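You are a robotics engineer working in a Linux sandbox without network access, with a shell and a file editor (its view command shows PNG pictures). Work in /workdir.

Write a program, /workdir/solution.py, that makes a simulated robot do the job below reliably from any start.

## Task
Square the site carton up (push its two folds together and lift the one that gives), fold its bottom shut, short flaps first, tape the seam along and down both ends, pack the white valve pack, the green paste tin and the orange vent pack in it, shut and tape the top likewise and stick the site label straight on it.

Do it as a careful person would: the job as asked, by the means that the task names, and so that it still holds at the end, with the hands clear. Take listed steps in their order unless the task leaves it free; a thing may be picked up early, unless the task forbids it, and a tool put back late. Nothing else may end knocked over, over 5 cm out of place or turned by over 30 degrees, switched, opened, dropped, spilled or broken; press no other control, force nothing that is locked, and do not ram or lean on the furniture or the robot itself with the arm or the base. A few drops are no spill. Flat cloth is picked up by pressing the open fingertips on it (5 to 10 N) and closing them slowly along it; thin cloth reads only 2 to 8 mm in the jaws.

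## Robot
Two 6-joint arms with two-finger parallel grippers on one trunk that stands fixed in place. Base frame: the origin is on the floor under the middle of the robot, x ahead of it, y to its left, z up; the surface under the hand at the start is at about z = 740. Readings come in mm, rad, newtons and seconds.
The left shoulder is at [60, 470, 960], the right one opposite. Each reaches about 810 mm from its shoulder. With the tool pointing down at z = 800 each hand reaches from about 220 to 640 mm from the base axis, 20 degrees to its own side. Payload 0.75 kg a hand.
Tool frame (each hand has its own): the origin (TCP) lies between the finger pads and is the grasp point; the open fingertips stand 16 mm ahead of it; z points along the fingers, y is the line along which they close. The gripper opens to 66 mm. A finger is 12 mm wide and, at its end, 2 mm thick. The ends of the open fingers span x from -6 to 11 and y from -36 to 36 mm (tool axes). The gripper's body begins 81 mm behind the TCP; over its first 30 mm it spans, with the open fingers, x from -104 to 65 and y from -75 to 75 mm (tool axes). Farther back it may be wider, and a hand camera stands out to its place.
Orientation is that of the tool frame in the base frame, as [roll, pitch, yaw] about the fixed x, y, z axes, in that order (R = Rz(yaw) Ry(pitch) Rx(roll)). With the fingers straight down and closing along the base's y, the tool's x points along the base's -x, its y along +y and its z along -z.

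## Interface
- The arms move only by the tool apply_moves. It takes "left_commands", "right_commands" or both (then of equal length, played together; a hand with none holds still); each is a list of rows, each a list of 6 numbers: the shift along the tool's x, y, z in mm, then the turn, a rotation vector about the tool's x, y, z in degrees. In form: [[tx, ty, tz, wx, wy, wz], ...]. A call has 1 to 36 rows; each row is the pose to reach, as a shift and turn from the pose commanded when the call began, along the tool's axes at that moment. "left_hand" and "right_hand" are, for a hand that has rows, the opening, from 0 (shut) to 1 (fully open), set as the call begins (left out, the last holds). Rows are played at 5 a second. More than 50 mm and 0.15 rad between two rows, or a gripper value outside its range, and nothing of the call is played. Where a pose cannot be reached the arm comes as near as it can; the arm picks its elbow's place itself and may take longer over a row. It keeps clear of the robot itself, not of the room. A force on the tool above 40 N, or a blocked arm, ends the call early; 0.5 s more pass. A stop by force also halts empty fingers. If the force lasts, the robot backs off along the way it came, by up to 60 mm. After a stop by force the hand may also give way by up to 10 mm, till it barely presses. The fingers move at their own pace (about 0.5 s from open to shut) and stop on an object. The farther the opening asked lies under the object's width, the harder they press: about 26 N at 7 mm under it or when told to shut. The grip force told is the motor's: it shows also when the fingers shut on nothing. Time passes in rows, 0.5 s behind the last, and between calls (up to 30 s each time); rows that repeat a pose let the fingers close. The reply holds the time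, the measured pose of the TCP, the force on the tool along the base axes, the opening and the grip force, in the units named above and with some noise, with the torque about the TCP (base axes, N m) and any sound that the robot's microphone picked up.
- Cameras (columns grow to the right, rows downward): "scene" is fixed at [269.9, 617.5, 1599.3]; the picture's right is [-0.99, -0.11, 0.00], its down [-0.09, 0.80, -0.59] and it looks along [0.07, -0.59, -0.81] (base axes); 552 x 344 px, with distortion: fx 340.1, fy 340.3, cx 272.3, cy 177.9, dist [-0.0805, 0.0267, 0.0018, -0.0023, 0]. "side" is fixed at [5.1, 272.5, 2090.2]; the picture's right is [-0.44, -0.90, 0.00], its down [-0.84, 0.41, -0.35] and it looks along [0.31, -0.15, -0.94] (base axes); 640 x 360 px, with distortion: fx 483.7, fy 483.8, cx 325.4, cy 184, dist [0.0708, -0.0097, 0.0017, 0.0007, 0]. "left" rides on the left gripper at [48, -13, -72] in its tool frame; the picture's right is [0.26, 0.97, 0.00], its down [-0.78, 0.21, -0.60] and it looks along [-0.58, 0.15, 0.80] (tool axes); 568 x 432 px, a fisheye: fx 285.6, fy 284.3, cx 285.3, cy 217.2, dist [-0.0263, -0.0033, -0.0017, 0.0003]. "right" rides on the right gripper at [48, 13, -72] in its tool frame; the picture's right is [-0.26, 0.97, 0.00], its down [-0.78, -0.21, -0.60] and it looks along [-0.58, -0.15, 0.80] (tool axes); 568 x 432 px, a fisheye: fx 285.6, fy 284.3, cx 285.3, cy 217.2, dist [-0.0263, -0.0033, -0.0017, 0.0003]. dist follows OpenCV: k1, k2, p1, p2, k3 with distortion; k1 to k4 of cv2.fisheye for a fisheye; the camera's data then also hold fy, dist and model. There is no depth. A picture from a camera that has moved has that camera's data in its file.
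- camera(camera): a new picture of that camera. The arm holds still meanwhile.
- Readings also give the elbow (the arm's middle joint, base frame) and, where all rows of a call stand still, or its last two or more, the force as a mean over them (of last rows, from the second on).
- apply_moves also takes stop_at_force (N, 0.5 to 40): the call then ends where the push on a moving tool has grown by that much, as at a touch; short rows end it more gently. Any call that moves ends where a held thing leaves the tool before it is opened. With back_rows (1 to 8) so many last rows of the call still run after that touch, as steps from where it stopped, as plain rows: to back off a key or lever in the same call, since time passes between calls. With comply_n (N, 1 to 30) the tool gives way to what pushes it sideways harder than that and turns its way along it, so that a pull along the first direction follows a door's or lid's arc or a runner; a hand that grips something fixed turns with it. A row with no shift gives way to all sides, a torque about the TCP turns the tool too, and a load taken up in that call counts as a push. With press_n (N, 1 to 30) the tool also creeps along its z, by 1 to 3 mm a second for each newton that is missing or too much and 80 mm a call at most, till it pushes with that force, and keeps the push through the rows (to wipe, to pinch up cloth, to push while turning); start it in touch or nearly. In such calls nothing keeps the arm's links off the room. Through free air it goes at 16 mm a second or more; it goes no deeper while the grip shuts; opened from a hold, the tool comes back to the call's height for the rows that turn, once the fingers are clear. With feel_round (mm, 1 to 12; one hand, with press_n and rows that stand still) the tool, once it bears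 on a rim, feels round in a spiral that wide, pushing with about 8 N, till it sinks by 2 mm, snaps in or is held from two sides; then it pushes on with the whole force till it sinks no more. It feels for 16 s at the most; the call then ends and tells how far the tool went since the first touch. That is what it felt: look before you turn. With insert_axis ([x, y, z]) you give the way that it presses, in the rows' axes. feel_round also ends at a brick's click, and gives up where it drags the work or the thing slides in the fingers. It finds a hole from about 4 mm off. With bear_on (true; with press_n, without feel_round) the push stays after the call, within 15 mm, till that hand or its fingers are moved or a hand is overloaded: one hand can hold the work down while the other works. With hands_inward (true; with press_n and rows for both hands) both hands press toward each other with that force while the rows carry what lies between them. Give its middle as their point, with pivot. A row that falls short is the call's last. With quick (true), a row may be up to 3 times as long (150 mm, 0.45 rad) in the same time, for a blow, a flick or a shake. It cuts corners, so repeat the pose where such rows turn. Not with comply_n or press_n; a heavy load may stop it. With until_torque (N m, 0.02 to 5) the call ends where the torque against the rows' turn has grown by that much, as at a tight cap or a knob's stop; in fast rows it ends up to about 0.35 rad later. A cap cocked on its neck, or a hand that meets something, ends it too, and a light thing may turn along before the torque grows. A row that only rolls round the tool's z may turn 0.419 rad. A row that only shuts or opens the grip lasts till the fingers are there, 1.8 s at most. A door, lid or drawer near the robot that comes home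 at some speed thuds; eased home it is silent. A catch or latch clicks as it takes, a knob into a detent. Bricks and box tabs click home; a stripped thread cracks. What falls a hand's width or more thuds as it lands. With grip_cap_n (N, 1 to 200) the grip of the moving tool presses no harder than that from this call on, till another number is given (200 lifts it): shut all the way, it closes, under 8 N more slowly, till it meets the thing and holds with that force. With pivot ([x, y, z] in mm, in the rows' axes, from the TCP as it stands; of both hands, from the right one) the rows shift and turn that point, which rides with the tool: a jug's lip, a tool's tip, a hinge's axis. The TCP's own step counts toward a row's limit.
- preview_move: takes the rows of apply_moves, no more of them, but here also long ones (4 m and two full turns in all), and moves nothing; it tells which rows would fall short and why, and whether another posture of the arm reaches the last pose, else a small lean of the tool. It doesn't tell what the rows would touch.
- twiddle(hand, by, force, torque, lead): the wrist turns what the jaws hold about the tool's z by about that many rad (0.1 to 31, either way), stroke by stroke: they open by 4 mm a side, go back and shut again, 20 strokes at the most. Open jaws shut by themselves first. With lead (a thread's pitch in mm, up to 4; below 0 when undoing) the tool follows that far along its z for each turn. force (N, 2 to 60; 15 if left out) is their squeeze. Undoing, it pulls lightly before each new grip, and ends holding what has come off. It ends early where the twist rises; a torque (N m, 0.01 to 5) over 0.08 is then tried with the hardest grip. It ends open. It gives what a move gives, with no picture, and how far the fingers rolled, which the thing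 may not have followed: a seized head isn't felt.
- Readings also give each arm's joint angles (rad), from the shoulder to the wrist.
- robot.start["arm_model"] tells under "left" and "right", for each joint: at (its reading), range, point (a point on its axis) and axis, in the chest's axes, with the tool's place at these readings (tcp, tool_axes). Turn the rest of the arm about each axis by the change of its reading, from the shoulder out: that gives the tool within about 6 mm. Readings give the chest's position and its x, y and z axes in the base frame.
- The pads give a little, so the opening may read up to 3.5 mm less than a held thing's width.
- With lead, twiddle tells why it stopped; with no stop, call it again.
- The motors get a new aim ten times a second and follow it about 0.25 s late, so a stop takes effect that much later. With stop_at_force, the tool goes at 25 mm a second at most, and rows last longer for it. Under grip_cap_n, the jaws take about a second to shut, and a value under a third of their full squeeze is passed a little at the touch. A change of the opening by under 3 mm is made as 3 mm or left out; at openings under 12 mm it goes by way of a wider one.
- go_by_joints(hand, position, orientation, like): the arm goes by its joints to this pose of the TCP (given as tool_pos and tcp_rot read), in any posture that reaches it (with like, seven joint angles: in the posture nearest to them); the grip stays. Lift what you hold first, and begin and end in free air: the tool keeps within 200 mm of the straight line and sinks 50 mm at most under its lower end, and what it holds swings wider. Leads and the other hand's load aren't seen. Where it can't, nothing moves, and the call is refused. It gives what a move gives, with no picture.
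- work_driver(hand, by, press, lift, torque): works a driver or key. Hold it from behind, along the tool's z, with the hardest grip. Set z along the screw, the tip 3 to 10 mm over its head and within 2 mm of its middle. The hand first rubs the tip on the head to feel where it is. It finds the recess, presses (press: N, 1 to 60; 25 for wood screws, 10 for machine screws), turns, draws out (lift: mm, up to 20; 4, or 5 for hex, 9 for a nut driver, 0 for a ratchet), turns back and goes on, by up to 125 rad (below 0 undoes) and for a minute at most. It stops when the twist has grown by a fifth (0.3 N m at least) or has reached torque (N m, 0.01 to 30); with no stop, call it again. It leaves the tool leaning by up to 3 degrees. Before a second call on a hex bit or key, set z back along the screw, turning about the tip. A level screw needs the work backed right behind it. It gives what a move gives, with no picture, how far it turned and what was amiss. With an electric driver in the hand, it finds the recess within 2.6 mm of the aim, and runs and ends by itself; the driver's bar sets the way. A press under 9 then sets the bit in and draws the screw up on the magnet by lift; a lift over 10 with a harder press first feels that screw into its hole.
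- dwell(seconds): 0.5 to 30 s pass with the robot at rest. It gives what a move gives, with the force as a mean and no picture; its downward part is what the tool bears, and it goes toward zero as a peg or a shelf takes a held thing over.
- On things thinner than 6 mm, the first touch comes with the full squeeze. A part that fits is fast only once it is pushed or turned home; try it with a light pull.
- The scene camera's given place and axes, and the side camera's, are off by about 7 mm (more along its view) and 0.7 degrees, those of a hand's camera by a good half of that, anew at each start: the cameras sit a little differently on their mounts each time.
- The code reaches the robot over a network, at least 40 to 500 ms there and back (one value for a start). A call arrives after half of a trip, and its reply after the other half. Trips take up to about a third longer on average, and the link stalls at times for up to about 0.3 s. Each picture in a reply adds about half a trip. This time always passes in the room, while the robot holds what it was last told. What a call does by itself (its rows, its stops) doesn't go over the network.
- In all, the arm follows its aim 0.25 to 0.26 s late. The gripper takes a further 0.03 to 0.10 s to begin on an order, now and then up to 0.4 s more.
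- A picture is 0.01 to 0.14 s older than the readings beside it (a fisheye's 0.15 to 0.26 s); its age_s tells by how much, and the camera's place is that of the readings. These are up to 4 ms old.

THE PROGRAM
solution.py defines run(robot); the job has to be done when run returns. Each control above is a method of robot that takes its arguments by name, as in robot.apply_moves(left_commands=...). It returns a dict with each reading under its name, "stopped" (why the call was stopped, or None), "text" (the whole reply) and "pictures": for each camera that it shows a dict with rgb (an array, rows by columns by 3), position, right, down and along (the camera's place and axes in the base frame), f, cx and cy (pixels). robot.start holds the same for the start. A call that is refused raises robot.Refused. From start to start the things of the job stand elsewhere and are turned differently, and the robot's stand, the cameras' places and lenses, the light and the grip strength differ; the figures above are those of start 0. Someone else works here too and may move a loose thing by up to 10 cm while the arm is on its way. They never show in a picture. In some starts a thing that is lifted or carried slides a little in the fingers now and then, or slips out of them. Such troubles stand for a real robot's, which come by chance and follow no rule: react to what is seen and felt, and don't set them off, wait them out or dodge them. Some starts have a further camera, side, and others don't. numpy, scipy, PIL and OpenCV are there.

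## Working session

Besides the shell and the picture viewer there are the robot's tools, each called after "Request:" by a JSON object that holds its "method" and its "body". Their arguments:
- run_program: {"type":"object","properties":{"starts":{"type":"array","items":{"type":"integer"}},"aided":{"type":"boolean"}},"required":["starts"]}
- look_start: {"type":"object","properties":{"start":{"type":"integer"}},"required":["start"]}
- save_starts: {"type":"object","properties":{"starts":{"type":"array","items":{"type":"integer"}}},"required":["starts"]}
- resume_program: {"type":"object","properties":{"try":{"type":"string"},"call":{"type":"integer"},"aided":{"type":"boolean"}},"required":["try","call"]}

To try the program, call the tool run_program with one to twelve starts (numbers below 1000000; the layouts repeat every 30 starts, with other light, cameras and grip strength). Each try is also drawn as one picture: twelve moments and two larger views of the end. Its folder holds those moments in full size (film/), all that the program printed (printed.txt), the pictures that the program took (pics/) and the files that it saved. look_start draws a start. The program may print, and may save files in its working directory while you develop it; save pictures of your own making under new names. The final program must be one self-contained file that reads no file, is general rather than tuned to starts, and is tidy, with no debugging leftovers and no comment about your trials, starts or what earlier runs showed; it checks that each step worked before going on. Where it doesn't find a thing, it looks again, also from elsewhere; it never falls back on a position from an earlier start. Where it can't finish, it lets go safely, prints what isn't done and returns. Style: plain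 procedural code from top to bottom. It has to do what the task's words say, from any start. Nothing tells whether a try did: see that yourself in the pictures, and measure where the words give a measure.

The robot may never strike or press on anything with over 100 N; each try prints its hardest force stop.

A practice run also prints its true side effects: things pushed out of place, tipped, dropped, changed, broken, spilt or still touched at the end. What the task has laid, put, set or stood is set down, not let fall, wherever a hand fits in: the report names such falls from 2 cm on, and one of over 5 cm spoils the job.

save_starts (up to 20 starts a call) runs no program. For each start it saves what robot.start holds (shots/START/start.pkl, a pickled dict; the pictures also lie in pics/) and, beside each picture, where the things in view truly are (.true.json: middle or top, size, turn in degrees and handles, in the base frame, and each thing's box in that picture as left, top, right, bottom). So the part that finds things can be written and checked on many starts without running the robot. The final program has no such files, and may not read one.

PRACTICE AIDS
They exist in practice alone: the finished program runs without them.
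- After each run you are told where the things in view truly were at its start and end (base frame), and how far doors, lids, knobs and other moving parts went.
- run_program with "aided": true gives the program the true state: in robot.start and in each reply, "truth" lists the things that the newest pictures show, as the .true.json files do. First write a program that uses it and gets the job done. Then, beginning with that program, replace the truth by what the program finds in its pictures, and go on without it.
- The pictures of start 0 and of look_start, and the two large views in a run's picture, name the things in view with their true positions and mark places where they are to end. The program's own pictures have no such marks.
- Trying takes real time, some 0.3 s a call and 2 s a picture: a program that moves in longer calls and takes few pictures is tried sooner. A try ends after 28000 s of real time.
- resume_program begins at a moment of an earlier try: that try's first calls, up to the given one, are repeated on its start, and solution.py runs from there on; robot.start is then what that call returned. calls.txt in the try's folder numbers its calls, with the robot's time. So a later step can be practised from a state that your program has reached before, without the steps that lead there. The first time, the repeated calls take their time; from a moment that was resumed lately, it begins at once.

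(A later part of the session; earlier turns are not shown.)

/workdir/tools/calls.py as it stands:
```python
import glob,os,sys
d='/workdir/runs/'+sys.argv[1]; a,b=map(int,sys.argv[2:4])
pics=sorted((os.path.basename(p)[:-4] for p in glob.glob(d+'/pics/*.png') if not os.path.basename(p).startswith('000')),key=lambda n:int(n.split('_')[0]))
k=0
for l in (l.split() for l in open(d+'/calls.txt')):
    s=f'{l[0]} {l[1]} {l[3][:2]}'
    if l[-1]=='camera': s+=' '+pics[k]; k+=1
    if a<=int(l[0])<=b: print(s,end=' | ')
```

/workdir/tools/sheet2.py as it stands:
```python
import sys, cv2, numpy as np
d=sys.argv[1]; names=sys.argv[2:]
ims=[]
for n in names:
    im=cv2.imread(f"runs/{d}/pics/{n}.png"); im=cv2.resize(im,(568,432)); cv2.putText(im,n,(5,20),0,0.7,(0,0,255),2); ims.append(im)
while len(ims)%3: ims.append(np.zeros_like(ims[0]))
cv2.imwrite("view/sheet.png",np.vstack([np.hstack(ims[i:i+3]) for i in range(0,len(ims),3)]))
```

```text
truly, parts that move: site carton front bottom flap turns from 90 (shut) to 0 (open) degrees: 0 at the start, -6.1 to 90.3 on the way, 90 at the end; site carton left wall turns from 90 (shut) to 0 (open) degrees: 2 at the start, 2 to 135 on the way, 91 at the end; site carton left bottom flap turns from 90 (shut) to 0 (open) degrees: 0 at the start, 0 to 137.3 on the way, 89.7 at the end; site carton back wall turns from 90 (shut) to 0 (open) degrees: 178 at the start, 45 to 178 on the way, 89 at the end; site carton back bottom flap turns from 90 (shut) to 0 (open) degrees: 0 at the start, 0 to 90.3 on the way, 90 at the end; site carton right bottom flap turns from 90 (shut) to 0 (open) degrees: -0 at the start, -0 to 136.4 on the way, 89.7 at the end; site carton right wall turns from 90 (shut) to 0 (open) degrees: 2 at the start,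 2 to 135 on the way, 91 at the end; site carton front top flap turns from 90 (shut) to 0 (open) degrees: 0 at the start, -1.7 to 90.3 on the way, 90.3 at the end
Tape: 227 mm along the seam, and down the ends 50 mm and 50 mm
Tape: 227 mm along the seam, and down the ends 50 mm and 50 mm
Label: -0.9 degrees askew
The carton is packed, taped and labelled.

start 140: the program ran to its end; ended at 830 s after 402 calls; force stops 0; side effects: none; picture: runs/113_start140/film.png
truly, at the start (base frame, mm): site carton middle [484.0, -257.0, 742.0], turned -97.0 degrees; white valve pack middle [382.0, -42.0, 759.0], turned 40.0 degrees; site carton inside top [439.0, -252.0, 818.0], turned -97.0 degrees; green paste tin middle [369.0, 67.0, 758.0], turned -107.0 degrees; orange vent pack middle [554.0, 189.0, 756.0], turned 105.0 degrees; site label middle [522.0, 50.0, 815.0], turned -97.0 degrees; site carton back wall middle [466.0, -406.0, 751.0], turned to 178.0 degrees (shut 90.0, open 0.0); site carton back bottom flap middle [378.0, -395.0, 751.0], turned to 0.0 degrees (shut 90.0, open 0.0); label feeder middle [548.0, 47.0, 777.0], turned -97.0 degrees; site carton back top flap middle [554.0, -416.0, 751.0], turned to 0.0 degrees (shut 90.0, open 0.0); site carton front bottom flap middle [396.0, -246.0, 742.0], turned to 0.0 degrees (shut 90.0, open 0.0); site carton left wall middle [488.0, -222.0, 748.0], turned to 2.0 degrees (shut 90.0, open 0.0); site carton left bottom flap middle [404.0, -212.0, 748.0], turned to 0.0 degrees (shut 90.0, open 0.0); site carton front top flap middle [572.0, -267.0, 742.0], turned to 0.0 degrees (shut 90.0, open 0.0); site carton left top flap middle [572.0, -232.0, 748.0], turned to 0.0 degrees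 (shut 90.0, open 0.0); carton leaflet middle [762.0, -281.0, 873.0], turned -95.0 degrees
truly, at the end (base frame, mm): site carton middle [468.0, -74.0, 786.0], turned -107.0 degrees; white valve pack middle [373.0, 161.0, 759.0], turned 16.0 degrees; site carton inside top [416.0, -91.0, 856.0], turned -107.0 degrees; green paste tin middle [454.0, 241.0, 758.0], turned -57.0 degrees; orange vent pack middle [554.0, 189.0, 756.0], turned 105.0 degrees; site label middle [522.0, 50.0, 815.0], turned -97.0 degrees; blue tape gun middle [493.0, -697.0, 769.0], turned 5.0 degrees; site carton back wall middle [424.0, -218.0, 812.0], turned to 147.7 degrees (shut 90.0, open 0.0); site carton back top flap middle [509.0, -243.0, 812.0], turned to 0.0 degrees (shut 90.0, open 0.0); site carton back bottom flap middle [339.0, -192.0, 812.0], turned to 0.0 degrees (shut 90.0, open 0.0)
truly, parts that move: site carton back wall turns from 90 (shut) to 0 (open) degrees: 178 at the start, 88.7 to 178 on the way, 147.7 at the end; site carton back bottom flap turns from 90 (shut) to 0 (open) degrees: 0 at the start, 0 to 0 on the way, 0 at the end; site carton back top flap turns from 90 (shut) to 0 (open) degrees: 0 at the start, 0 to 0 on the way, 0 at the end; site carton front bottom flap turns from 90 (shut) to 0 (open) degrees: 0 at the start, 0 to 0.1 on the way, 0.1 at the end; site carton left wall turns from 90 (shut) to 0 (open) degrees: 2 at the start, 2 to 91.3 on the way, 32.3 at the end; site carton left bottom flap turns from 90 (shut) to 0 (open) degrees: 0 at the start, 0 to 0 on the way, 0 at the end; site carton front top flap turns from 90 (shut) to 0 (open) degrees: 0 at the start, 0 to 1 on the way, 1 at the end; site carton left top flap turns from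 90 (shut) to 0 (open) degrees: 0 at the start, 0 to 0 on the way, 0 at the end
Mishap: stopped in row 11 (right hand): the held thing left the tool; the commanded pose is now the measured one
Mishap: stopped in row 5 (right hand): the held thing left the tool; the commanded pose is now the measured one
Mishap: the flat carton is no longer where it was
Mishap: the flat carton is no longer where it was
Mishap: the flat carton is no longer where it was
Mishap: the flat carton was not found again
Mishap: the flat carton is no longer where it was
Mishap: the flat carton is no longer where it was
Not done: square the carton up; stand it up; fold its bottom shut; tape the bottom; turn it over; pack the valve pack; pack the paste tin; pack the vent pack; fold its top shut; tape the top; stick the label on; put the tape gun back; clear the hands

start 141: the program ran to its end; ended at 2017 s after 1010 calls; force stops 0; side effects: none; picture: runs/113_start141/film.png
truly, at the start (base frame, mm): white valve pack middle [362.0, 57.0, 759.0], turned -162.0 degrees; site carton inside top [525.0, -214.0, 818.0], turned -90.0 degrees; green paste tin middle [528.0, 188.0, 758.0], turned 128.0 degrees; orange vent pack middle [380.0, -46.0, 756.0], turned -35.0 degrees; site label middle [482.0, 15.0, 815.0], turned -89.0 degrees; site carton back bottom flap middle [482.0, -364.0, 751.0], turned to 0.0 degrees (shut 90.0, open 0.0); site carton front bottom flap middle [481.0, -214.0, 742.0], turned to 0.0 degrees (shut 90.0, open 0.0); site carton right bottom flap middle [486.0, -399.0, 744.0], turned to -0.0 degrees (shut 90.0, open 0.0); site carton left bottom flap middle [485.0, -179.0, 748.0], turned to 0.0 degrees (shut 90.0, open 0.0); site carton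 back wall middle [571.0, -364.0, 751.0], turned to 178.0 degrees (shut 90.0, open 0.0); site carton right wall middle [571.0, -399.0, 744.0], turned to 2.0 degrees (shut 90.0, open 0.0); site carton left wall middle [570.0, -179.0, 748.0], turned to 2.0 degrees (shut 90.0, open 0.0); site carton back top flap middle [660.0, -363.0, 751.0], turned to 0.0 degrees (shut 90.0, open 0.0); site carton right top flap middle [656.0, -398.0, 744.0], turned to -0.0 degrees (shut 90.0, open 0.0); site carton front top flap middle [659.0, -213.0, 742.0], turned to 0.0 degrees (shut 90.0, open 0.0); site carton left top flap middle [655.0, -178.0, 748.0], turned to 0.0 degrees (shut 90.0, open 0.0)
truly, at the end (base frame, mm): site carton middle [479.0, -121.0, 792.0], turned -36.0 degrees; white valve pack middle [387.0, -135.0, 766.0], turned -120.0 degrees; site carton inside top [434.0, -184.0, 748.0], turned -36.0 degrees; green paste tin middle [506.0, -193.0, 765.0], turned 64.0 degrees; orange vent pack middle [447.0, -161.0, 759.0], turned 55.0 degrees; site label middle [450.0, -154.0, 845.0], turned -126.0 degrees; blue tape gun middle [539.0, -633.0, 769.0], turned 20.0 degrees; site carton back top flap middle [409.0, -213.0, 843.0], turned to 90.1 degrees (shut 90.0, open 0.0); site carton back wall middle [386.0, -244.0, 792.0], turned to 88.7 degrees (shut 90.0, open 0.0); site carton right top flap middle [493.0, -225.0, 839.0], turned to 90.0 degrees (shut 90.0, open 0.0)
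truly, parts that move: site carton back bottom flap turns from 90 (shut) to 0 (open) degrees: 0 at the start, -0.1 to 90.3 on the way, 90 at the end; site carton front bottom flap turns from 90 (shut) to 0 (open) degrees: 0 at the start, -5.6 to 90.3 on the way, 90 at the end; site carton right bottom flap turns from 90 (shut) to 0 (open) degrees: -0 at the start, -0 to 134.1 on the way, 89.7 at the end; site carton left bottom flap turns from 90 (shut) to 0 (open) degrees: 0 at the start, 0 to 136.5 on the way, 89.7 at the end; site carton back wall turns from 90 (shut) to 0 (open) degrees: 178 at the start, 45 to 178 on the way, 88.7 at the end; site carton right wall turns from 90 (shut) to 0 (open) degrees: 2 at the start, 2 to 135 on the way, 91.3 at the end; site carton left wall turns from 90 (shut) to 0 (open) degrees: 2 at the start, 2 to 135 on the way, 91.3 at the end; site carton back top flap turns from 90 (shut) to 0 (open) degrees: 0 at the start, -1.6 to 90.3 on the way, 90.1 at the end
Tape: 227 mm along the seam, and down the ends 50 mm and 50 mm
Mishap: stopped in row 5 (right hand): the held thing left the tool; the commanded pose is now the measured one
Tape: 227 mm along the seam, and down the ends 50 mm and 50 mm
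Label: 0.1 degrees askew
The carton is packed, taped and labelled.
```

```bash
cd /workdir && cmp solution.py old/solution_112.py
cat src/j_square.py
```

```text
# ---------------------------------------------------------------- squaring the carton and standing it up

def drag_flat(places, alongs):
    """Lead the flat carton through some places under the open fingertips of one hand or both."""
    ways = {hand: plan_press(hand, places, options)[1] for hand, options in alongs.items()}
    flat = "flat carton" in S["at"]
    for hand, way in ways.items():
        travel(hand, shifted(way[0], (110 if flat else 180) * Z), then=way * (len(ways) == 1),
               width=66 if len(ways) == 1 else 58)
    if flat and not still_there("flat carton", R):
        raise Trouble("the flat carton is no longer where it was")
    press = {hand: -8 * Z for hand in ways}
    follow({hand: [shifted(way[0], 12 * Z)] for hand, way in ways.items()}, 90)
    follow({hand: way[:1] for hand, way in ways.items()}, 30, push={hand: 0 * Z for hand in ways})
    bear(press)
    follow({hand: way[1:] for hand, way in ways.items()}, 45, push=press)
    follow({hand: [shifted(way[-1], (way[-1] - tool(hand))[:3, 3] * [1, 1, 0])] for hand, way in ways.items()},
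           30, push=press)
    for hand in ways:
        S["aim"][hand] = joints(hand)
    bear({hand: 0 * Z for hand in ways})
    follow({hand: [shifted(tool(hand), 50 * Z)] for hand in ways}, 70)
    note("flat carton", places[-1])


def plan_squaring(F, K, skip):
    """The flat carton's way to a place where it can be squared: slid there, or slid, turned and slid again."""
    rating, (G,) = plan_flat(F, K, skip)
    plans = [(rating + 4, [G])]
    for by in np.array([-70, -80, -60]) - yaw_of(F) if rating < 12 else ():
        first, (P,) = plan_turn(F, by, skip)
        Q = turning(P, by)[-1]
        second, (G,) = plan_flat(Q, K, skip)
        plans.append((min(first + 5, second), [P, Q, G]))
    return max(plans, key=lambda plan: plan[0])[1]


def prepare_squaring():
    """Clear the goods and the gun out of the way, and bring the flat carton to where it has room."""
    loose = {*MOVABLE, "tape gun"}
    for attempt in range(8):
        K = S["work"] = plan_work(STILTS, loose)
        zones = [block(placed(K[0, 3] - 10, K[1, 3] + 15, 0), [420, 400, 400]), block(plan_packing(loose), [290, 240, 400])]
        F = see("flat carton")
        way = [F] if rate_flat(F, K, loose) > 12 - 2 * attempt else plan_squaring(F, K, loose)
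        swept = [between(a, b, t) for a, b in zip([F] + way, way) for t in (0.25, 0.5, 0.75, 1) if way[0] is not F]
        fixed = make_room(zones + [block(W, [410, 290, 400]) for W in swept]
                          + [block(way[-1], [670, 290, 400], [-35, 0, 0])])
        if loose & fixed:
            loose -= fixed
        elif way[0] is F:
            return
        elif len(way) > 1 and np.hypot(*(way[0] - F)[:2, 3]) < 20:
            drag_flat([between(F, way[1], t) for t in np.linspace(0, 1, 5)], {L: (-120, -150), R: (100,)})
        elif np.hypot(*(way[0] - F)[:2, 3]) > 3:
            drag_flat([F, way[0]], {R: (0, 40, 80)})
    raise Trouble("the flat carton could not be brought to a place with room to square it")


def note_opened():
    """The carton may be flat no longer: till it is seen again, it is taken to have sprung half open."""
    del S["room"]["flat carton"]
    note_carton(lying(front_wall(S["at"].pop("flat carton")), 28))


def open_fold(rise):
    """Push the flat carton's folds together and lift the right one; let go again if it does not give."""
    B = front_wall(S["at"]["flat carton"])
    stop = plan_stop(B)[1]
    travel(L, shifted(stop_finger(B, *stop, 14), 90 * Z), width=0)
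    travel(R, shifted(fold_push(B, 2, 14), 90 * Z), width=24)
    if not still_there("flat carton", R):
        raise Trouble("the flat carton is no longer where it was")
    B = front_wall(S["at"]["flat carton"])
    floor = {L: stop_finger(B, *stop, 12), R: fold_push(B, 2, 34, 1.1 - fold_line(2)[2])}
    follow({hand: [shifted(T, 8 * Z)] for hand, T in floor.items()}, 70)
    follow({hand: [shifted(T, -3 * Z)] for hand, T in floor.items()}, 15, push={hand: -1.5 * Z for hand in SIDE})
    low = {hand: np.clip((tool(hand) - T)[2, 3], -4, 4) for hand, T in floor.items()}

    def right(angle, back=0.0):
        return fold_push(B, angle, back, rise + low[R])

    def squeeze(newtons):
        return {L: newtons * B[:3, 0] - 1.5 * Z, R: -newtons * B[:3, 0]}

    note_opened()
    follow({R: [shifted(right(2, 30), 12 * Z)]}, 40)
    follow({R: [shifted(right(2, 8), 3 * Z)]}, 30)
    follow({L: [shifted(stop_finger(B, *stop), low[L] * Z)], R: [right(2)]}, 15, push=squeeze(1))
    bear(squeeze(6))
    follow({R: [right(11)]}, 25, push=squeeze(6))
    for share in (0.5, 0.67, 0.84, 1):
        bear(squeeze(share * hardest_squeeze(B)), 5)
    follow({R: [right(20), right(35)]}, 30, push=squeeze(9))
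    spans = [np.linalg.norm(at(tool(R), TIP) - at(tool(L), TIP)),
             np.linalg.norm(at(right(35), TIP) - at(stop_finger(B, *stop), TIP))]
    if abs(spans[0] - spans[1] + 5) > 13:
        follow({R: [right(20), right(2)]}, 30, push=squeeze(5))
        bear(squeeze(0))
        follow({L: [floor[L], shifted(floor[L], 60 * Z)], R: [right(2, 12), shifted(right(2, 12), 60 * Z)]}, 60)
        return
    follow({R: [right(a) for a in (45, 57, 69, 80)]}, 45, push=squeeze(3))
    follow({R: [right(a) for a in (67, 54, 41, 28)]}, 45, push=squeeze(0))
    follow({L: [floor[L], shifted(floor[L], 60 * Z)], R: [right(28, 20), backed(right(28, 20), 50)]}, 60)


def fold_over():
    """Take the raised fold between the right fingers and bring it so far over that the tube springs back square."""
    box = S["carton"]
    start, B = box["shear"] + 90, lying_on(box)
    stop = plan_stop(B, tilts=(47, 43, 39, 35), way=UNDER_WALL)[1]
    backing = [stop_finger(B, *stop, *step) for step in UNDER_WALL]
    travel(L, backing[0], then=backing, width=0)
    follow({L: backing[1:]}, 50)
    travel(R, fold_fork(B, start, 45), width=24)
    follow({R: [fold_fork(B, start, 8)]}, 40)
    way = np.linspace(start, max(start, stop[0] + 55), 7)  # till the left wall comes up to the left gripper's body
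    follow({R: [fold_fork(B, a, b) for a, b in zip(way, (4, 3, 2, 1, 0, 0, 0))]}, 40, push={R: -2 * B[:3, 0] - 2 * Z})
    newtons = 15 if start < 60 else 8  # downward, so that stiff creases do not shove the tube's floor away along the bench
    bear({R: -newtons * (Z + 0.15 * B[:3, 0])})
    follow({L: backing[-2::-1]}, 70)
    follow({R: [fold_fork(B, a) for a in np.linspace(way[-1], 108, 4)[1:]]}, 25, push={R: -(newtons - 1) * Z})
    note_carton(lying(B, 108))
    travel(L, PARKED, width=66)
    seen, share = fit_carton(S["carton"], peer(L, at(B, 75 * Z), 400) + [look(R)], 20)
    farthest = 138 if share > 0.5 and seen["shear"] > 4 else 108
    follow({R: [fold_fork(B, a) for a in np.linspace(108, farthest, 4)]}, 40, push={R: -4 * Z})
    follow({R: [fold_fork(B, a) for a in np.linspace(farthest, farthest - 42, 7)[1:]]}, 40, push={R: -2 * Z})
    withdraw(R, 30, 40, 50)
    note_carton(lying(B, farthest - 48))


def square_up():
    """Open the flat carton into a tube, and fold that over till it stays square."""
    for _ in range(14):
        if "flat carton" in S["at"]:
            S["pushes"] = S.get("pushes", 0) + 1
            if S["pushes"] > 1:
                prepare_squaring()
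            open_fold((2.7, 1.2, 0.0, 1.8)[S["pushes"] % 4])
            continue
        B = lying_on(S["carton"])
        box = see_carton(S["carton"], play_mm=20, others=[lying(B, angle) for angle in (2, 15, 28, 60, 90)])
        if box["shear"] > -5 - 5 * S.get("overfolds", 0):
            return
        F = placed(*at(lying_on(box), 75 * X)[:2], yaw_of(box["K"]))
        if box["shear"] < -80:
            del S["room"]["carton"], S["carton"]
            note("flat carton", F)
        elif plan_stop(lying_on(box))[0] < 4:
            drag_flat([F, *plan_flat(F, S["work"], CARTON)[1]], {R: (0, 40, 80)})
            note_opened()
        else:
            fold_over()
            S["overfolds"] = min(S.get("overfolds", 0) + 1, 3)
    raise Trouble("the carton could not be squared up")


def stand_up():
    """Take the lying tube by its upper near flap and the wall behind that, and stand it with that end up."""
    box = tube = S.setdefault("tube", S["carton"])
    for k in range(4):
        if k or S["mishaps"]:
            box = see_carton(S["carton"], others=[carton(S["work"]), tube])
        if box["K"][2, 2] > 0.5:
            return
        carry_carton(box, *raising_way(box, S["work"], *plan_raising(box, S["work"])[1]))
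    raise Trouble("the carton does not stand")


def pinch(hand):
    if not 1.2 < set_grip(hand, 0, 4, grip_cap_n=200) < 7:
        raise Trouble("the carton's flap was missed")


def carry_carton(box, entry, carrying, leaving):
    travel(R, entry[0], then=entry + carrying + leaving, width=36)
    settle(R, entry[0])
    follow({R: entry[1:]}, 50)
    pinch(R)
    carry(R, np.zeros((0, 4)))
    follow({R: carrying[:-2]}, 90)
    follow({R: carrying[-2:]}, 35, push={R: -1 * Z})
    set_grip(R, 30)
    carry(R)
    note_carton(dict(box, K=carrying[-1] @ inv(entry[-1]) @ box["K"]))
    follow({R: leaving}, 70)


def carry_by_edges(poses, newtons):
    """Squeeze the carton between both hands by two upright edges, and take it through some poses."""
    def squeeze(K, newtons, down=0.0):
        return {hand: -s * newtons * K[:3, :3] @ DIAGONAL - down * Z for hand, s in SIDE.items()}

    ways = {hand: plan_edge(hand, poses)[1] for hand in SIDE}
    for hand, way in ways.items():
        travel(hand, way[0], width=66)
    follow({hand: way[1:2] for hand, way in ways.items()}, 40, push=squeeze(poses[0], 0))
    bear(squeeze(poses[0], newtons), 5)
    for hand in SIDE:
        carry(hand, np.zeros((0, 4)))
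    for k in range(1, len(poses)):
        follow({hand: [way[k + 1]] for hand, way in ways.items()}, 90 if k < len(poses) - 1 else 30,
               push=squeeze(poses[k], newtons))
    for hand in SIDE:
        carry(hand)
    bear(squeeze(poses[-1], newtons / 2, 3))
    bear(squeeze(poses[-1], 0), 5)
    follow({hand: way[-1:] for hand, way in ways.items()}, 50)


def place_carton(rate, seen=False):
    """See that the standing carton is at a place that is rated well, or else take it toward the work place."""
    for attempt in range(4):
        box = S["carton"] if seen and attempt == 0 else see_carton(S["carton"])
        off = gap(box["K"], S["work"])
        if rate(box["K"]) > 15 - 5 * attempt or np.hypot(*off[:2]) < 7 and abs(off[5]) < 2.5:
            return box
        rating, way = plan_shift(box, S["work"])
        if rating > 0:
            carry_carton(box, *way)
            continue
        rating, (poses,) = choose(lambda poses: min(plan_edge(hand, poses)[0] for hand in SIDE),
                                  [(shifting(box["K"], between(box["K"], S["work"], t)),) for t in (1, 0.7, 0.4)], 5)
        if rating < 0:
            break
        carry_by_edges(poses, 12 if max(min(box["upper"]), min(box["lower"])) > 80 else 4)
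        note_carton(dict(box, K=poses[-1]))
    if rate(S["carton"]["K"]) < 0:
        raise Trouble("the carton could not be put in place")
    return see_carton(S["carton"])


# ---------------------------------------------------------------- turning the carton over

def turn_over():
    """Roll the carton over between both hands, onto its taped end."""
    if "ways up" in S and min(see_carton(S["carton"], play_mm=22, others=S["ways up"])["lower"]) > 80:
        return
    box = place_carton(lambda K: plan_flip(K)[0] + 10, seen=True)
    poses = flipping(box["K"], *plan_flip(box["K"])[1])
    S["ways up"] = [box, carton(upright(poses[-1]), OPEN, SHUT)]
    carry_by_edges(poses, 15)
    see_carton(S["ways up"][1], play_mm=22, flaps=(12, 12, 12, 12))
```

View /workdir/runs/113_start140/film.png

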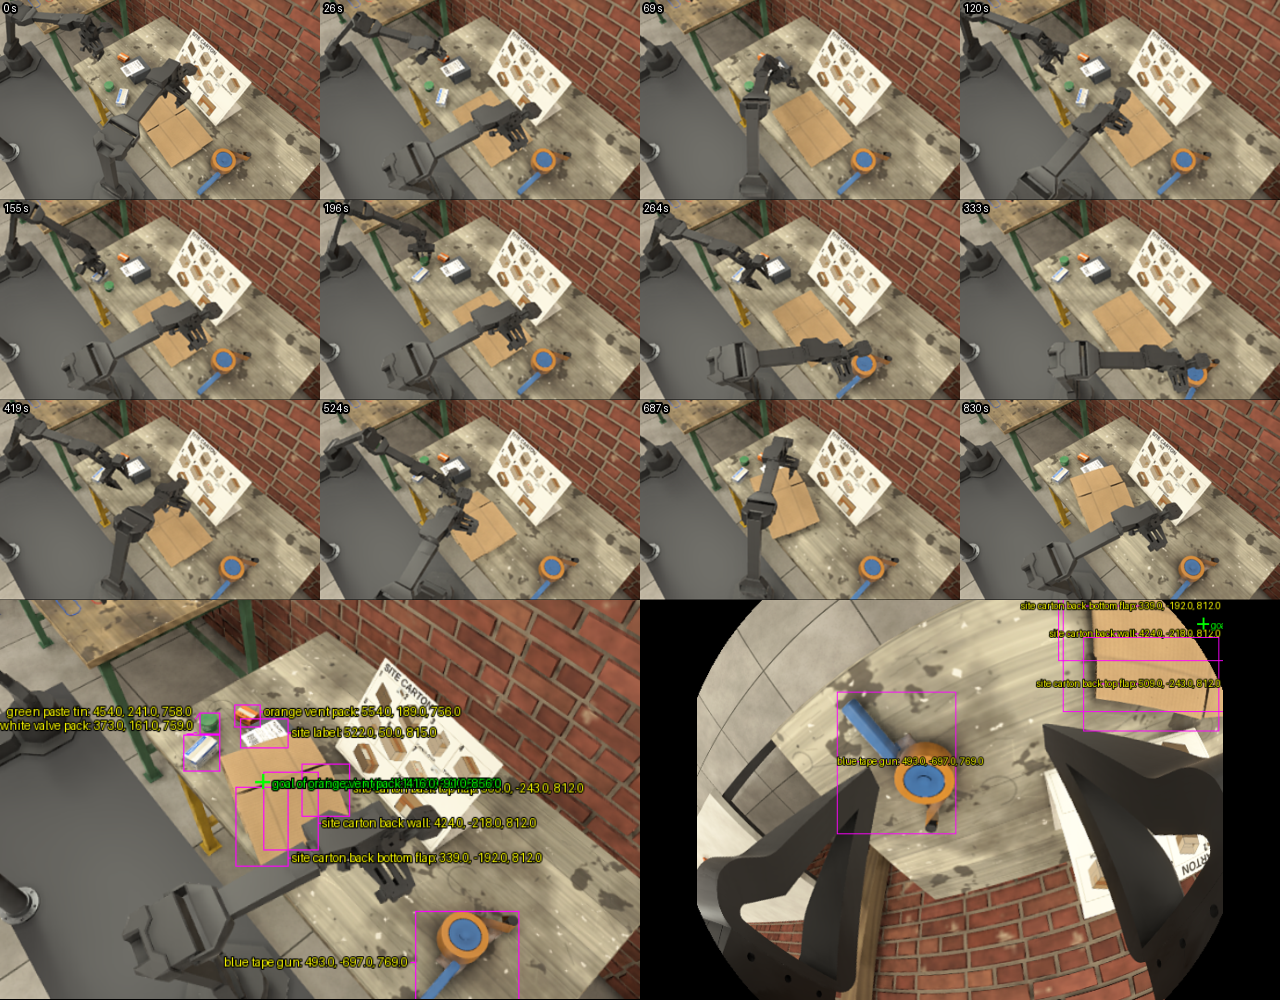

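```bash
cd /workdir && python3 tools/calls.py 113_start140 1 402
```

```text
1 3.6 ap | 2 8.5 ap | 3 9.7 dw | 4 9.9 ca 005_left | 5 14.4 ap | 6 15.6 dw | 7 15.8 ca 009_left | 8 18.2 ap | 9 19.4 dw | 10 19.6 ca 012_left | 11 25.8 ap | 12 26.9 dw | 13 27.1 ca 017_left | 14 29.3 ap | 15 30.4 dw | 16 30.6 ca 020_left | 17 33.6 ap | 18 34.7 dw | 19 34.9 ca 024_left | 20 42.1 ap | 21 43.2 dw | 22 43.4 ca 028_left | 23 47.0 ap | 24 51.9 ap | 25 53.0 dw | 26 53.2 ca 033_right | 27 57.8 ap | 28 58.9 dw | 29 59.1 ca 037_right | 30 61.3 ap | 31 62.5 dw | 32 62.6 ca 040_right | 33 68.9 ap | 34 70.1 dw | 35 70.2 ca 044_right | 36 72.4 ap | 37 73.6 dw | 38 73.7 ca 047_right | 39 76.7 ap | 40 77.9 dw | 41 78.0 ca 051_right | 42 85.0 ap | 43 86.2 dw | 44 86.3 ca 055_right | 45 89.9 ap | 46 112.9 ap | 47 114.0 dw | 48 114.2 ca 060_left | 49 116.4 ap | 50 117.5 dw | 51 117.7 ca 063_right | 52 120.1 ap | 53 121.3 dw | 54 121.5 ca 067_left | 55 124.3 ap | 56 125.4 dw | 57 125.6 ca 070_right | 58 129.6 ap | 59 132.9 ap | 60 134.0 dw | 61 134.2 ca 075_left | 62 136.8 ap | 63 139.7 ap | 64 141.6 ap | 65 146.0 ap | 66 148.8 ap | 67 151.3 ap | 68 153.0 ap | 69 154.7 ap | 70 157.0 ap | 71 159.1 ap | 72 160.0 ap | 73 163.9 ap | 74 165.0 dw | 75 165.2 ca 093_left | 76 169.4 ap | 77 170.6 dw | 78 170.7 ca 096_right | 79 175.4 ap | 80 177.9 ap | 81 179.1 dw | 82 179.2 ca 101_left | 83 181.8 ap | 84 185.1 ap | 85 186.8 ap | 86 189.7 ap | 87 192.8 ap | 88 194.5 ap | 89 196.2 ap | 90 198.5 ap | 91 200.5 ap | 92 201.4 ap | 93 203.5 ap | 94 204.7 dw | 95 204.8 ca 116_right | 96 210.6 ap | 97 211.8 dw | 98 211.9 ca 120_right | 99 214.7 ap | 100 215.6 ap | 101 216.5 ap | 102 217.4 ap | 103 219.2 ap | 104 220.4 dw | 105 220.6 ca 127_right | 106 223.9 ap | 107 226.0 dw | 108 227.3 ap | 109 231.2 ap | 110 232.7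 ap | 111 236.6 ap | 112 239.4 ap | 113 244.9 ap | 114 246.4 ap | 115 248.5 ap | 116 249.7 dw | 117 249.8 ca 142_right | 118 252.6 ap | 119 253.8 dw | 120 254.0 ca 145_right | 121 256.8 ap | 122 258.0 dw | 123 258.2 ca 148_right | 124 264.3 ap | 125 265.5 dw | 126 265.7 ca 152_left | 127 268.3 ap | 128 269.5 dw | 129 269.7 ca 155_right | 130 272.5 ap | 131 273.7 dw | 132 273.8 ca 158_right | 133 279.6 ap | 134 280.7 dw | 135 280.9 ca 162_right | 136 283.7 ap | 137 284.6 ap | 138 286.5 ap | 139 287.6 dw | 140 287.8 ca 167_right | 141 291.0 ap | 142 293.3 ap | 143 295.5 dw | 144 296.7 ap | 145 300.7 ap | 146 302.2 ap | 147 306.1 ap | 148 310.6 ap | 149 315.9 ap | 150 317.4 ap | 151 319.7 ap | 152 320.8 dw | 153 321.0 ca 182_right | 154 323.8 ap | 155 325.0 dw | 156 325.1 ca 185_right | 157 328.0 ap | 158 329.1 dw | 159 329.3 ca 188_right | 160 331.8 ap | 161 332.9 dw | 162 333.1 ca 192_right | 163 338.2 ap | 164 339.4 dw | 165 339.6 ca 195_right | 166 342.4 ap | 167 343.2 ap | 168 345.1 ap | 169 346.3 dw | 170 346.4 ca 200_right | 171 349.4 ap | 172 351.5 ap | 173 352.7 dw | 174 352.9 ca 205_right | 175 356.1 ap | 176 357.8 ap | 177 359.3 ap | 178 361.4 ap | 179 362.4 ap | 180 367.4 ap | 181 368.5 dw | 182 368.7 ca 213_left | 183 374.9 ap | 184 376.1 dw | 185 376.3 ca 217_right | 186 379.1 ap | 187 380.3 dw | 188 380.5 ca 220_right | 189 386.2 ap | 190 387.4 dw | 191 387.6 ca 223_right | 192 390.4 ap | 193 391.4 ap | 194 393.2 ap | 195 394.4 dw | 196 394.6 ca 228_right | 197 397.6 ap | 198 399.3 ap | 199 400.5 dw | 200 400.7 ca 233_right | 201 404.0 ap | 202 405.9 ap | 203 407.4 ap | 204 409.4 ap | 205 410.5 ap | 206 413.9 ap | 207 417.9 ap | 208 419.1 dw | 209 419.3 ca 243_right | 210 421.6 ap | 211 423.3 ap | 212 424.8 ap | 213 427.5 ap | 214 429.0 ap | 215 430.5 ap | 216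 432.3 ap | 217 434.9 ap | 218 436.0 dw | 219 436.2 ca 253_left | 220 439.0 ap | 221 440.1 dw | 222 440.3 ca 256_right | 223 443.1 ap | 224 444.3 dw | 225 444.4 ca 260_right | 226 446.8 ap | 227 448.5 ap | 228 450.0 ap | 229 451.7 ap | 230 453.2 ap | 231 454.6 ap | 232 456.5 ap | 233 457.8 ap | 234 459.0 dw | 235 459.2 ca 270_left | 236 462.0 ap | 237 463.1 dw | 238 463.3 ca 273_right | 239 467.6 ap | 240 470.1 ap | 241 471.3 dw | 242 471.5 ca 278_right | 243 474.1 ap | 244 476.0 ap | 245 477.6 ap | 246 479.5 ap | 247 481.7 ap | 248 483.2 ap | 249 485.3 ap | 250 487.0 ap | 251 488.7 ap | 252 490.4 ap | 253 492.0 ap | 254 495.5 ap | 255 499.2 ap | 256 503.3 ap | 257 505.8 ap | 258 508.5 ap | 259 510.2 ap | 260 511.3 dw | 261 511.5 ca 298_left | 262 514.1 ap | 263 515.6 ap | 264 516.8 dw | 265 516.9 ca 302_right | 266 520.6 ap | 267 524.3 ap | 268 526.7 ap | 269 528.5 ap | 270 530.6 ap | 271 535.7 ap | 272 537.9 ap | 273 540.8 ap | 274 544.0 ap | 275 548.8 ap | 276 551.3 ap | 277 555.6 ap | 278 556.8 dw | 279 556.9 ca 318_left | 280 558.2 dw | 281 558.4 ca 320_right | 282 559.5 ap | 283 563.4 ap | 284 565.8 ap | 285 567.1 ap | 286 568.3 dw | 287 568.5 ca 326_left | 288 571.5 ap | 289 572.9 ap | 290 574.1 dw | 291 574.3 ca 330_right | 292 581.5 ap | 293 582.7 dw | 294 582.9 ca 333_left | 295 584.7 ap | 296 585.8 dw | 297 586.0 ca 337_right | 298 594.0 ap | 299 595.2 dw | 300 595.3 ca 340_right | 301 597.6 dw | 302 598.9 ap | 303 602.4 ap | 304 603.6 ap | 305 607.5 ap | 306 611.6 ap | 307 615.0 ap | 308 619.1 ap | 309 620.2 dw | 310 620.4 ca 351_left | 311 623.0 ap | 312 624.2 dw | 313 624.4 ca 354_right | 314 632.2 ap | 315 633.4 dw | 316 633.6 ca 357_right | 317 635.9 dw | 318 637.1 ap | 319 640.0 ap | 320 641.3 ap | 321 645.2 ap | 322 649.4 ap | 323 652.7 ap | 324 656.9 ap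 | 325 658.0 dw | 326 658.2 ca 368_left | 327 661.0 ap | 328 662.2 dw | 329 662.3 ca 371_right | 330 670.1 ap | 331 671.2 dw | 332 671.4 ca 374_right | 333 673.7 dw | 334 675.0 ap | 335 678.0 ap | 336 679.3 ap | 337 683.2 ap | 338 687.3 ap | 339 690.6 ap | 340 695.1 ap | 341 696.2 dw | 342 696.4 ca 385_left | 343 699.2 ap | 344 700.4 dw | 345 700.5 ca 388_right | 346 704.3 ap | 347 705.4 dw | 348 705.6 ca 391_left | 349 707.8 ap | 350 709.0 dw | 351 709.1 ca 394_right | 352 714.7 ap | 353 715.8 dw | 354 716.0 ca 397_left | 355 719.2 ap | 356 720.4 dw | 357 720.5 ca 400_right | 358 723.0 dw | 359 724.3 ap | 360 728.4 ap | 361 729.6 ap | 362 732.5 ap | 363 737.4 ap | 364 741.0 ap | 365 745.2 ap | 366 746.4 dw | 367 746.5 ca 411_left | 368 749.3 ap | 369 750.5 dw | 370 750.7 ca 414_right | 371 758.9 ap | 372 760.1 dw | 373 760.3 ca 417_right | 374 762.5 dw | 375 763.8 ap | 376 766.9 ap | 377 768.2 ap | 378 769.9 ap | 379 774.1 ap | 380 778.0 ap | 381 782.3 ap | 382 783.5 dw | 383 783.7 ca 428_left | 384 786.6 ap | 385 787.8 dw | 386 788.0 ca 431_right | 387 792.9 ap | 388 794.1 dw | 389 794.3 ca 434_left | 390 796.5 ap | 391 797.6 dw | 392 797.8 ca 437_right | 393 808.4 ap | 394 809.6 dw | 395 809.7 ca 441_right | 396 812.0 dw | 397 813.3 ap | 398 816.6 ap | 399 817.9 ap | 400 821.7 ap | 401 826.1 ap | 402 829.6 ap | 
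```

```bash
cd /workdir && python3 tools/sheet2.py 113_start140 298_left 302_right 318_left 320_right 326_left 330_right 333_left 337_right 340_right
```

```text
(no output)
```

View /workdir/view/sheet.png

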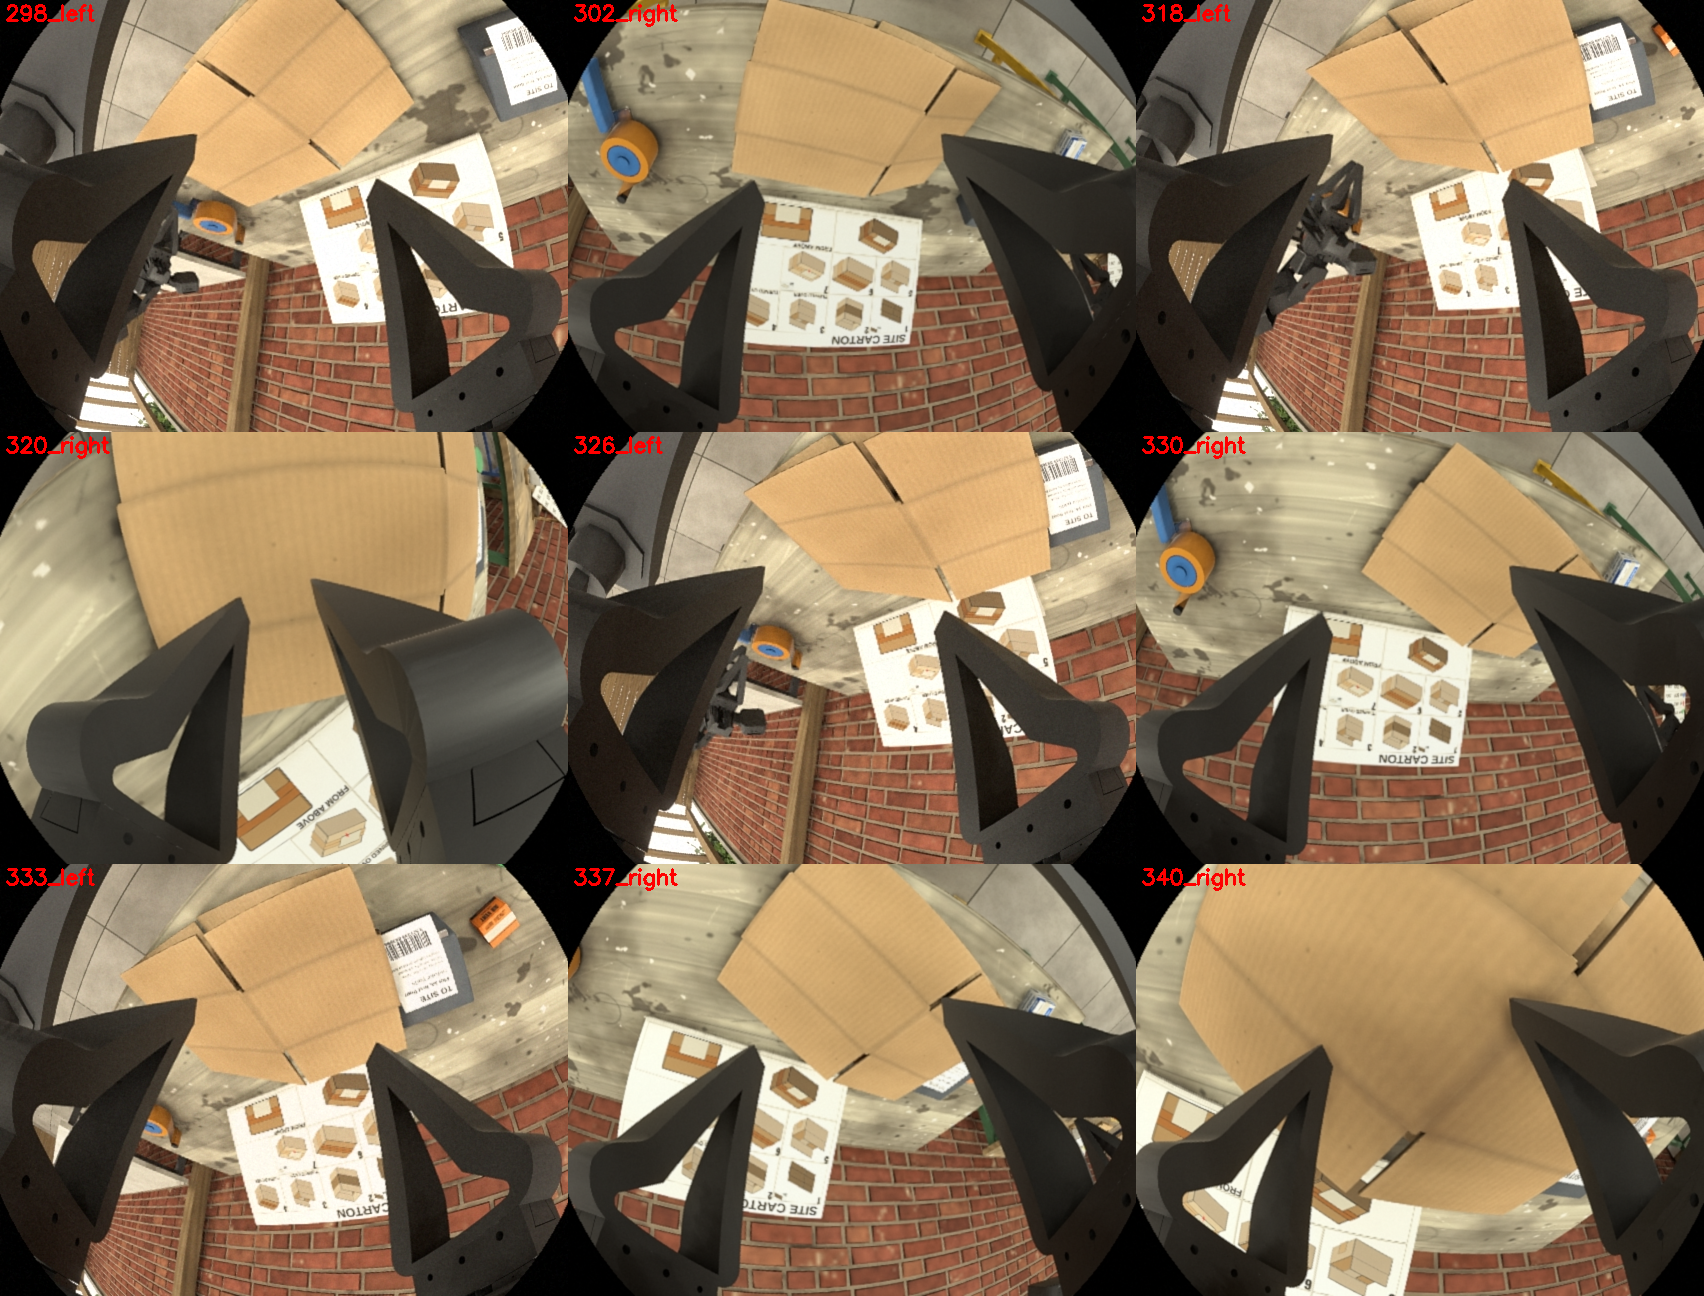

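```bash
cd /workdir && cat src/h_look.py src/c_carton.py
```

```text
# ---------------------------------------------------------------- looking again

def aimed(hand, target, way, roll):
    """The tool pose whose camera sees a point past the fingers, at the end of a way from it."""
    rotation = axes(way, x=-Z) @ turn(roll * Z) @ turn(17 * Y)
    return pose(target - way - rotation @ S["mount"][hand][:3, 3], rotation)


def first_sight(hand, poses):
    """A list with one picture, from the first of some poses that has room; an empty one if none has."""
    beside = arm_balls(other(hand), S["aim"][other(hand)])
    rating, (T,) = choose(lambda T: margin(hand, [T], (), 66, beside), ((T,) for T in poses), 35)
    if rating < 10:
        return []
    travel(hand, T, width=66)
    return [look(hand)]


def peer(hand, target, away=380.0, bearing=0.0):
    """Look at a point from some way off; the bearing counts from the arm's own."""
    heading = bearing + np.degrees(np.arctan2(*(target - SHOULDER[hand][:3, 3])[1::-1]))
    options = product((0, 60, 130), (0, 20, -20, 40, -40), (55, 45, 65, 35), (0, 50, -50))
    return first_sight(hand, (aimed(hand, target, (away + farther) * turn((heading + aside) * Z) @ turn(slope * Y) @ X, roll)
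                              for farther, aside, slope, roll in options))


def see(name, hands=(L, R)):
    """Find a thing anew, near where it last was: first from close by, then from farther off and from other sides."""
    for away, bearing in ((300, 0), (420, 35), (480, -35)):
        target = at(S["at"][name], 30 * Z)
        views = [view for hand in hands for view in peer(hand, target, away + 100 * (name == "flat carton"), bearing)]
        if views and find(name, views, S["at"][name], 150 if away < 450 else 300):
            return S["at"][name]
    raise Trouble(f"the {name} was not found again")


def search(name):
    """Look for a thing that has fallen: round the place where it fell, and then all along the bench."""
    fell = S["at"][name]
    for target in [fell[:3, 3]] + [np.array([S["edge"] + 190, y, BENCH]) for y in
                                   sorted(range(-650, 500, 280), key=lambda y: abs(y - fell[1, 3]))]:
        hands = [hand for hand in SIDE if abs(target[1] - SHOULDER[hand][1, 3]) < 750]
        views = [view for hand in hands for bearing in (-25, 25) for view in peer(hand, target, 450, bearing)]
        if views and find(name, views, pose(target), 260):
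            views += [view for hand in hands for view in peer(hand, at(S["at"][name], 30 * Z), 320)]
            if find(name, views, S["at"][name], 80):
                return S["at"][name]
    raise Trouble(f"the {name} has fallen and was not found again")


def still_there(name, hand):
    """Whether a last look from close by shows a thing where it was seen; small differences are taken over."""
    T = S["at"][name]
    numbers, share, _ = fit(lambda p: shape(name, placed(*p)), [*T[:2, 3], yaw_of(T)],
                            [5, 5, 0.01 if is_round(name) else 3], [look(hand)], [name], 8, 8)
    if share < 0.35 or np.hypot(*(numbers[:2] - T[:2, 3])) > 12:
        return False
    note(name, placed(*numbers))
    return True


def note_carton(box):
    S["carton"], S["room"]["carton"] = box, as_blocks(carton_parts(box))
    return box


def fit_carton(box, views, play_mm=15.0, flaps=(10, 10, 10, 10)):
    """Fit the carton to some pictures, where it may have moved by some mm and its upper flaps by some degrees."""
    K = shifted(box["K"], (BENCH - min(T[2, 3] - np.abs(T[2, :3]) @ half for T, _, half, _ in carton_parts(box))) * Z)
    flaps = np.where(box["upper"] == 90, 0, flaps)

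    def varied(p):
        shear = box["shear"] + p[4]
        sink = 75 * (cosd(shear) - cosd(box["shear"])) * (K[2, 2] < 0.5)
        return carton(shifted(turned(K, K[:3, 3], p[3] * Z), p[:3] + sink * Z),
                      box["upper"] + p[5:9] * (flaps > 0), box["lower"] + p[9:], shear)

    loose = np.where(box["lower"] < 60, 6.0, 0.01)
    spread = [play_mm, play_mm, 1.0, play_mm / 2, 8.0 if loose.min() > 1 else 0.01, *np.maximum(flaps, 1e-6), *loose]
    numbers, share, _ = fit(lambda p: carton_parts(varied(p)), np.zeros(13), spread, views, CARTON, play_mm)
    return varied(numbers), share


def swing_flaps(box, views):
    """The carton with each upper flap at the angle, out of all, at which the pictures show its rims best.

    Its side rims count less than its tip, as those of the neighbouring flaps can pass for them."""
    def evidence(side, angle):
        parts = carton_parts(dict(box, upper=np.where(np.arange(4) == side, angle, box["upper"])))
        rims = [rim_profiles(parts, view, things, 3, 10, 3 * side + 1) for view in views]
        return sum((rim["score"].max(1) - np.where(rim["free"], 0.3, 0.15))
                   @ np.where(rim["local"][:, 2] > FLAP / 2 - 1, 1, 0.4) for rim in rims if rim)

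    box, things = dict(box, upper=box["upper"].copy()), room(("bench", "stand", *CARTON))
    for side in (BACK, FRONT, FAR, NEAR):
        score, angle = max((evidence(side, angle), angle) for angle in range(-30, 88, 3))
        if score > evidence(side, box["upper"][side]) + 2:
            box["upper"][side] = angle
    return box


def sweep_for_carton(box, views):
    """Fits of the carton that start from the likeliest places around where it last was."""
    K, lies = box["K"], box["K"][2, 2] < 0.5
    size = (LENGTH, 2 * STILTS) if lies else (LENGTH, WIDTH)
    top = WIDTH * np.array([-sind(box["shear"]), 0, cosd(box["shear"])]) if lies else (K[2, 3] - BENCH + 50) * Z
    slices = [((*size, 1), "card", share * top - top[0] / 2 * X, 4) for share in (0, 0.5, 1)]
    places = spot(slices, views, K[:3, 3], np.full(2, 170), list(yaw_of(K) + np.arange(-48, 49, 8)))
    return [fit_carton(dict(box, K=pose([x, y, K[2, 3]], turn((yaw - yaw_of(K)) * Z) @ K[:3, :3])), views, 30)
            for _, (x, y, yaw) in places]


def best_fit(fits):
    return max(fits, key=lambda found: found[1])


def see_carton(box, moving=(L, R), play_mm=15.0, flaps=(10, 10, 10, 10), others=()):
    """Look at the carton, which should be about as given, or else like one of some others.

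    The hands that are not moving look from where they are; after several mishaps, the others begin from another side."""
    note_carton(box)
    for bearing in np.roll((0, 30, -30), -(S["mishaps"] // 2)):
        views = [view for hand in SIDE for view in (peer(hand, box["K"][:3, 3], 400, bearing * SIDE[hand])
                                                    if hand in moving else [look(hand)])]
        seen, share = best_fit(fit_carton(guess, views, play_mm, flaps) for guess in (box, *others))
        for guess in (box, *others):
            if share < 0.78:
                tries = [(seen, share), fit_carton(guess, views, 35, flaps)]
                if len(moving) == 2:
                    tries += sweep_for_carton(guess, views)
                seen, share = fit_carton(best_fit(tries)[0], views, 10, flaps)
        if seen["K"][2, 2] > 0.5 and max(seen["upper"][[BACK, FRONT]]) < 40:
            seen, share = best_fit([(seen, share - 0.01), fit_carton(swing_flaps(seen, views), views, 10, flaps)])
        if share > 0.62:
            return note_carton(seen)
    raise Trouble("the carton does not look as it should")


# ---------------------------------------------------------------- the carton's shape

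LENGTH, WIDTH, HEIGHT, BOARD, FLAP = 227.0, 157.0, 105.5, 3.5, 76.0
STILTS = 51.0 + FLAP  # height of the carton's middle when it stands on straight flaps
FAR, BACK, NEAR, FRONT = range(4)  # its sides, along +x, +y, -x and -y; FAR and NEAR are the short ones
SIDES = ("far", "back", "near", "front")
OPEN, SHUT = (0, 0, 0, 0), (90, 90, 90, 90)


def carton(K, upper=OPEN, lower=OPEN, shear=0.0):
    """K is its middle, with x along its length and z toward the upper flaps; flaps count degrees inward."""
    return dict(K=K, upper=np.array(upper, float), lower=np.array(lower, float), shear=shear)


def lying(B, angle, upper=OPEN, lower=OPEN):
    """The carton on its front wall, whose middle is at B, with the short walls raised by an angle."""
    return carton(B @ pose([75 * cosd(angle), 0, BOARD + 75 * sind(angle)], turn(90 * X)), upper, lower, angle - 90)


def lying_on(box):
    """The middle of the wall that a lying carton rests on."""
    return box["K"] @ inv(lying(np.eye(4), box["shear"] + 90)["K"])


def hinge(box, side, end=1):
    """Frame of a flap's crease: x along it, y inward, z along the straight flap."""
    across = rot_z(np.radians(box["shear"])) @ Y
    if side in (FAR, NEAR):
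        out, middle, rise = (1 - side) * np.cross(across, Z), (1 - side) * 110 * X, 47.0
    else:
        out, middle, rise = (2 - side) * Y, (2 - side) * 75 * across, 51.0
    return box["K"] @ pose(middle + out * BOARD / 2 + end * rise * Z,
                           np.column_stack([np.cross(-out, end * Z), -out, end * Z]))


def flap(box, side, angle, end=1):
    """Frame of a flap that is folded inward by an angle."""
    return hinge(box, side, end) @ pose(np.zeros(3), rot_x(-np.radians(angle)))


def carton_parts(box, without=()):
    parts = []
    for side in range(4):
        span, rise = (150, 47) if side in (FAR, NEAR) else (220, 51)
        parts.append(part(hinge(box, side), [span + 2, BOARD, 2 * rise + 2], "card", [0, 0, -rise]))
        parts += [part(flap(box, side, box[name][side], end), [span - 4, BOARD, FLAP], "card", [0, 0, FLAP / 2])
                  for end, name in ((1, "upper"), (-1, "lower")) if end < 0 or side not in without]
    return parts


def outline(parts, spacing=30.0):
    """Balls along the edges of some flat parts."""
    balls = []
    for T, _, half, _ in parts:
        steps = [np.linspace(-h, h, int(2 * h / spacing) + 2) if h > 5 else [0.0] for h in half]
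        points = lattice(*steps, 2.0)
        balls.append(moved(T, points[(np.abs(points[:, :3]) > half - 1e-6).any(1)]))
    return np.vstack(balls)
```

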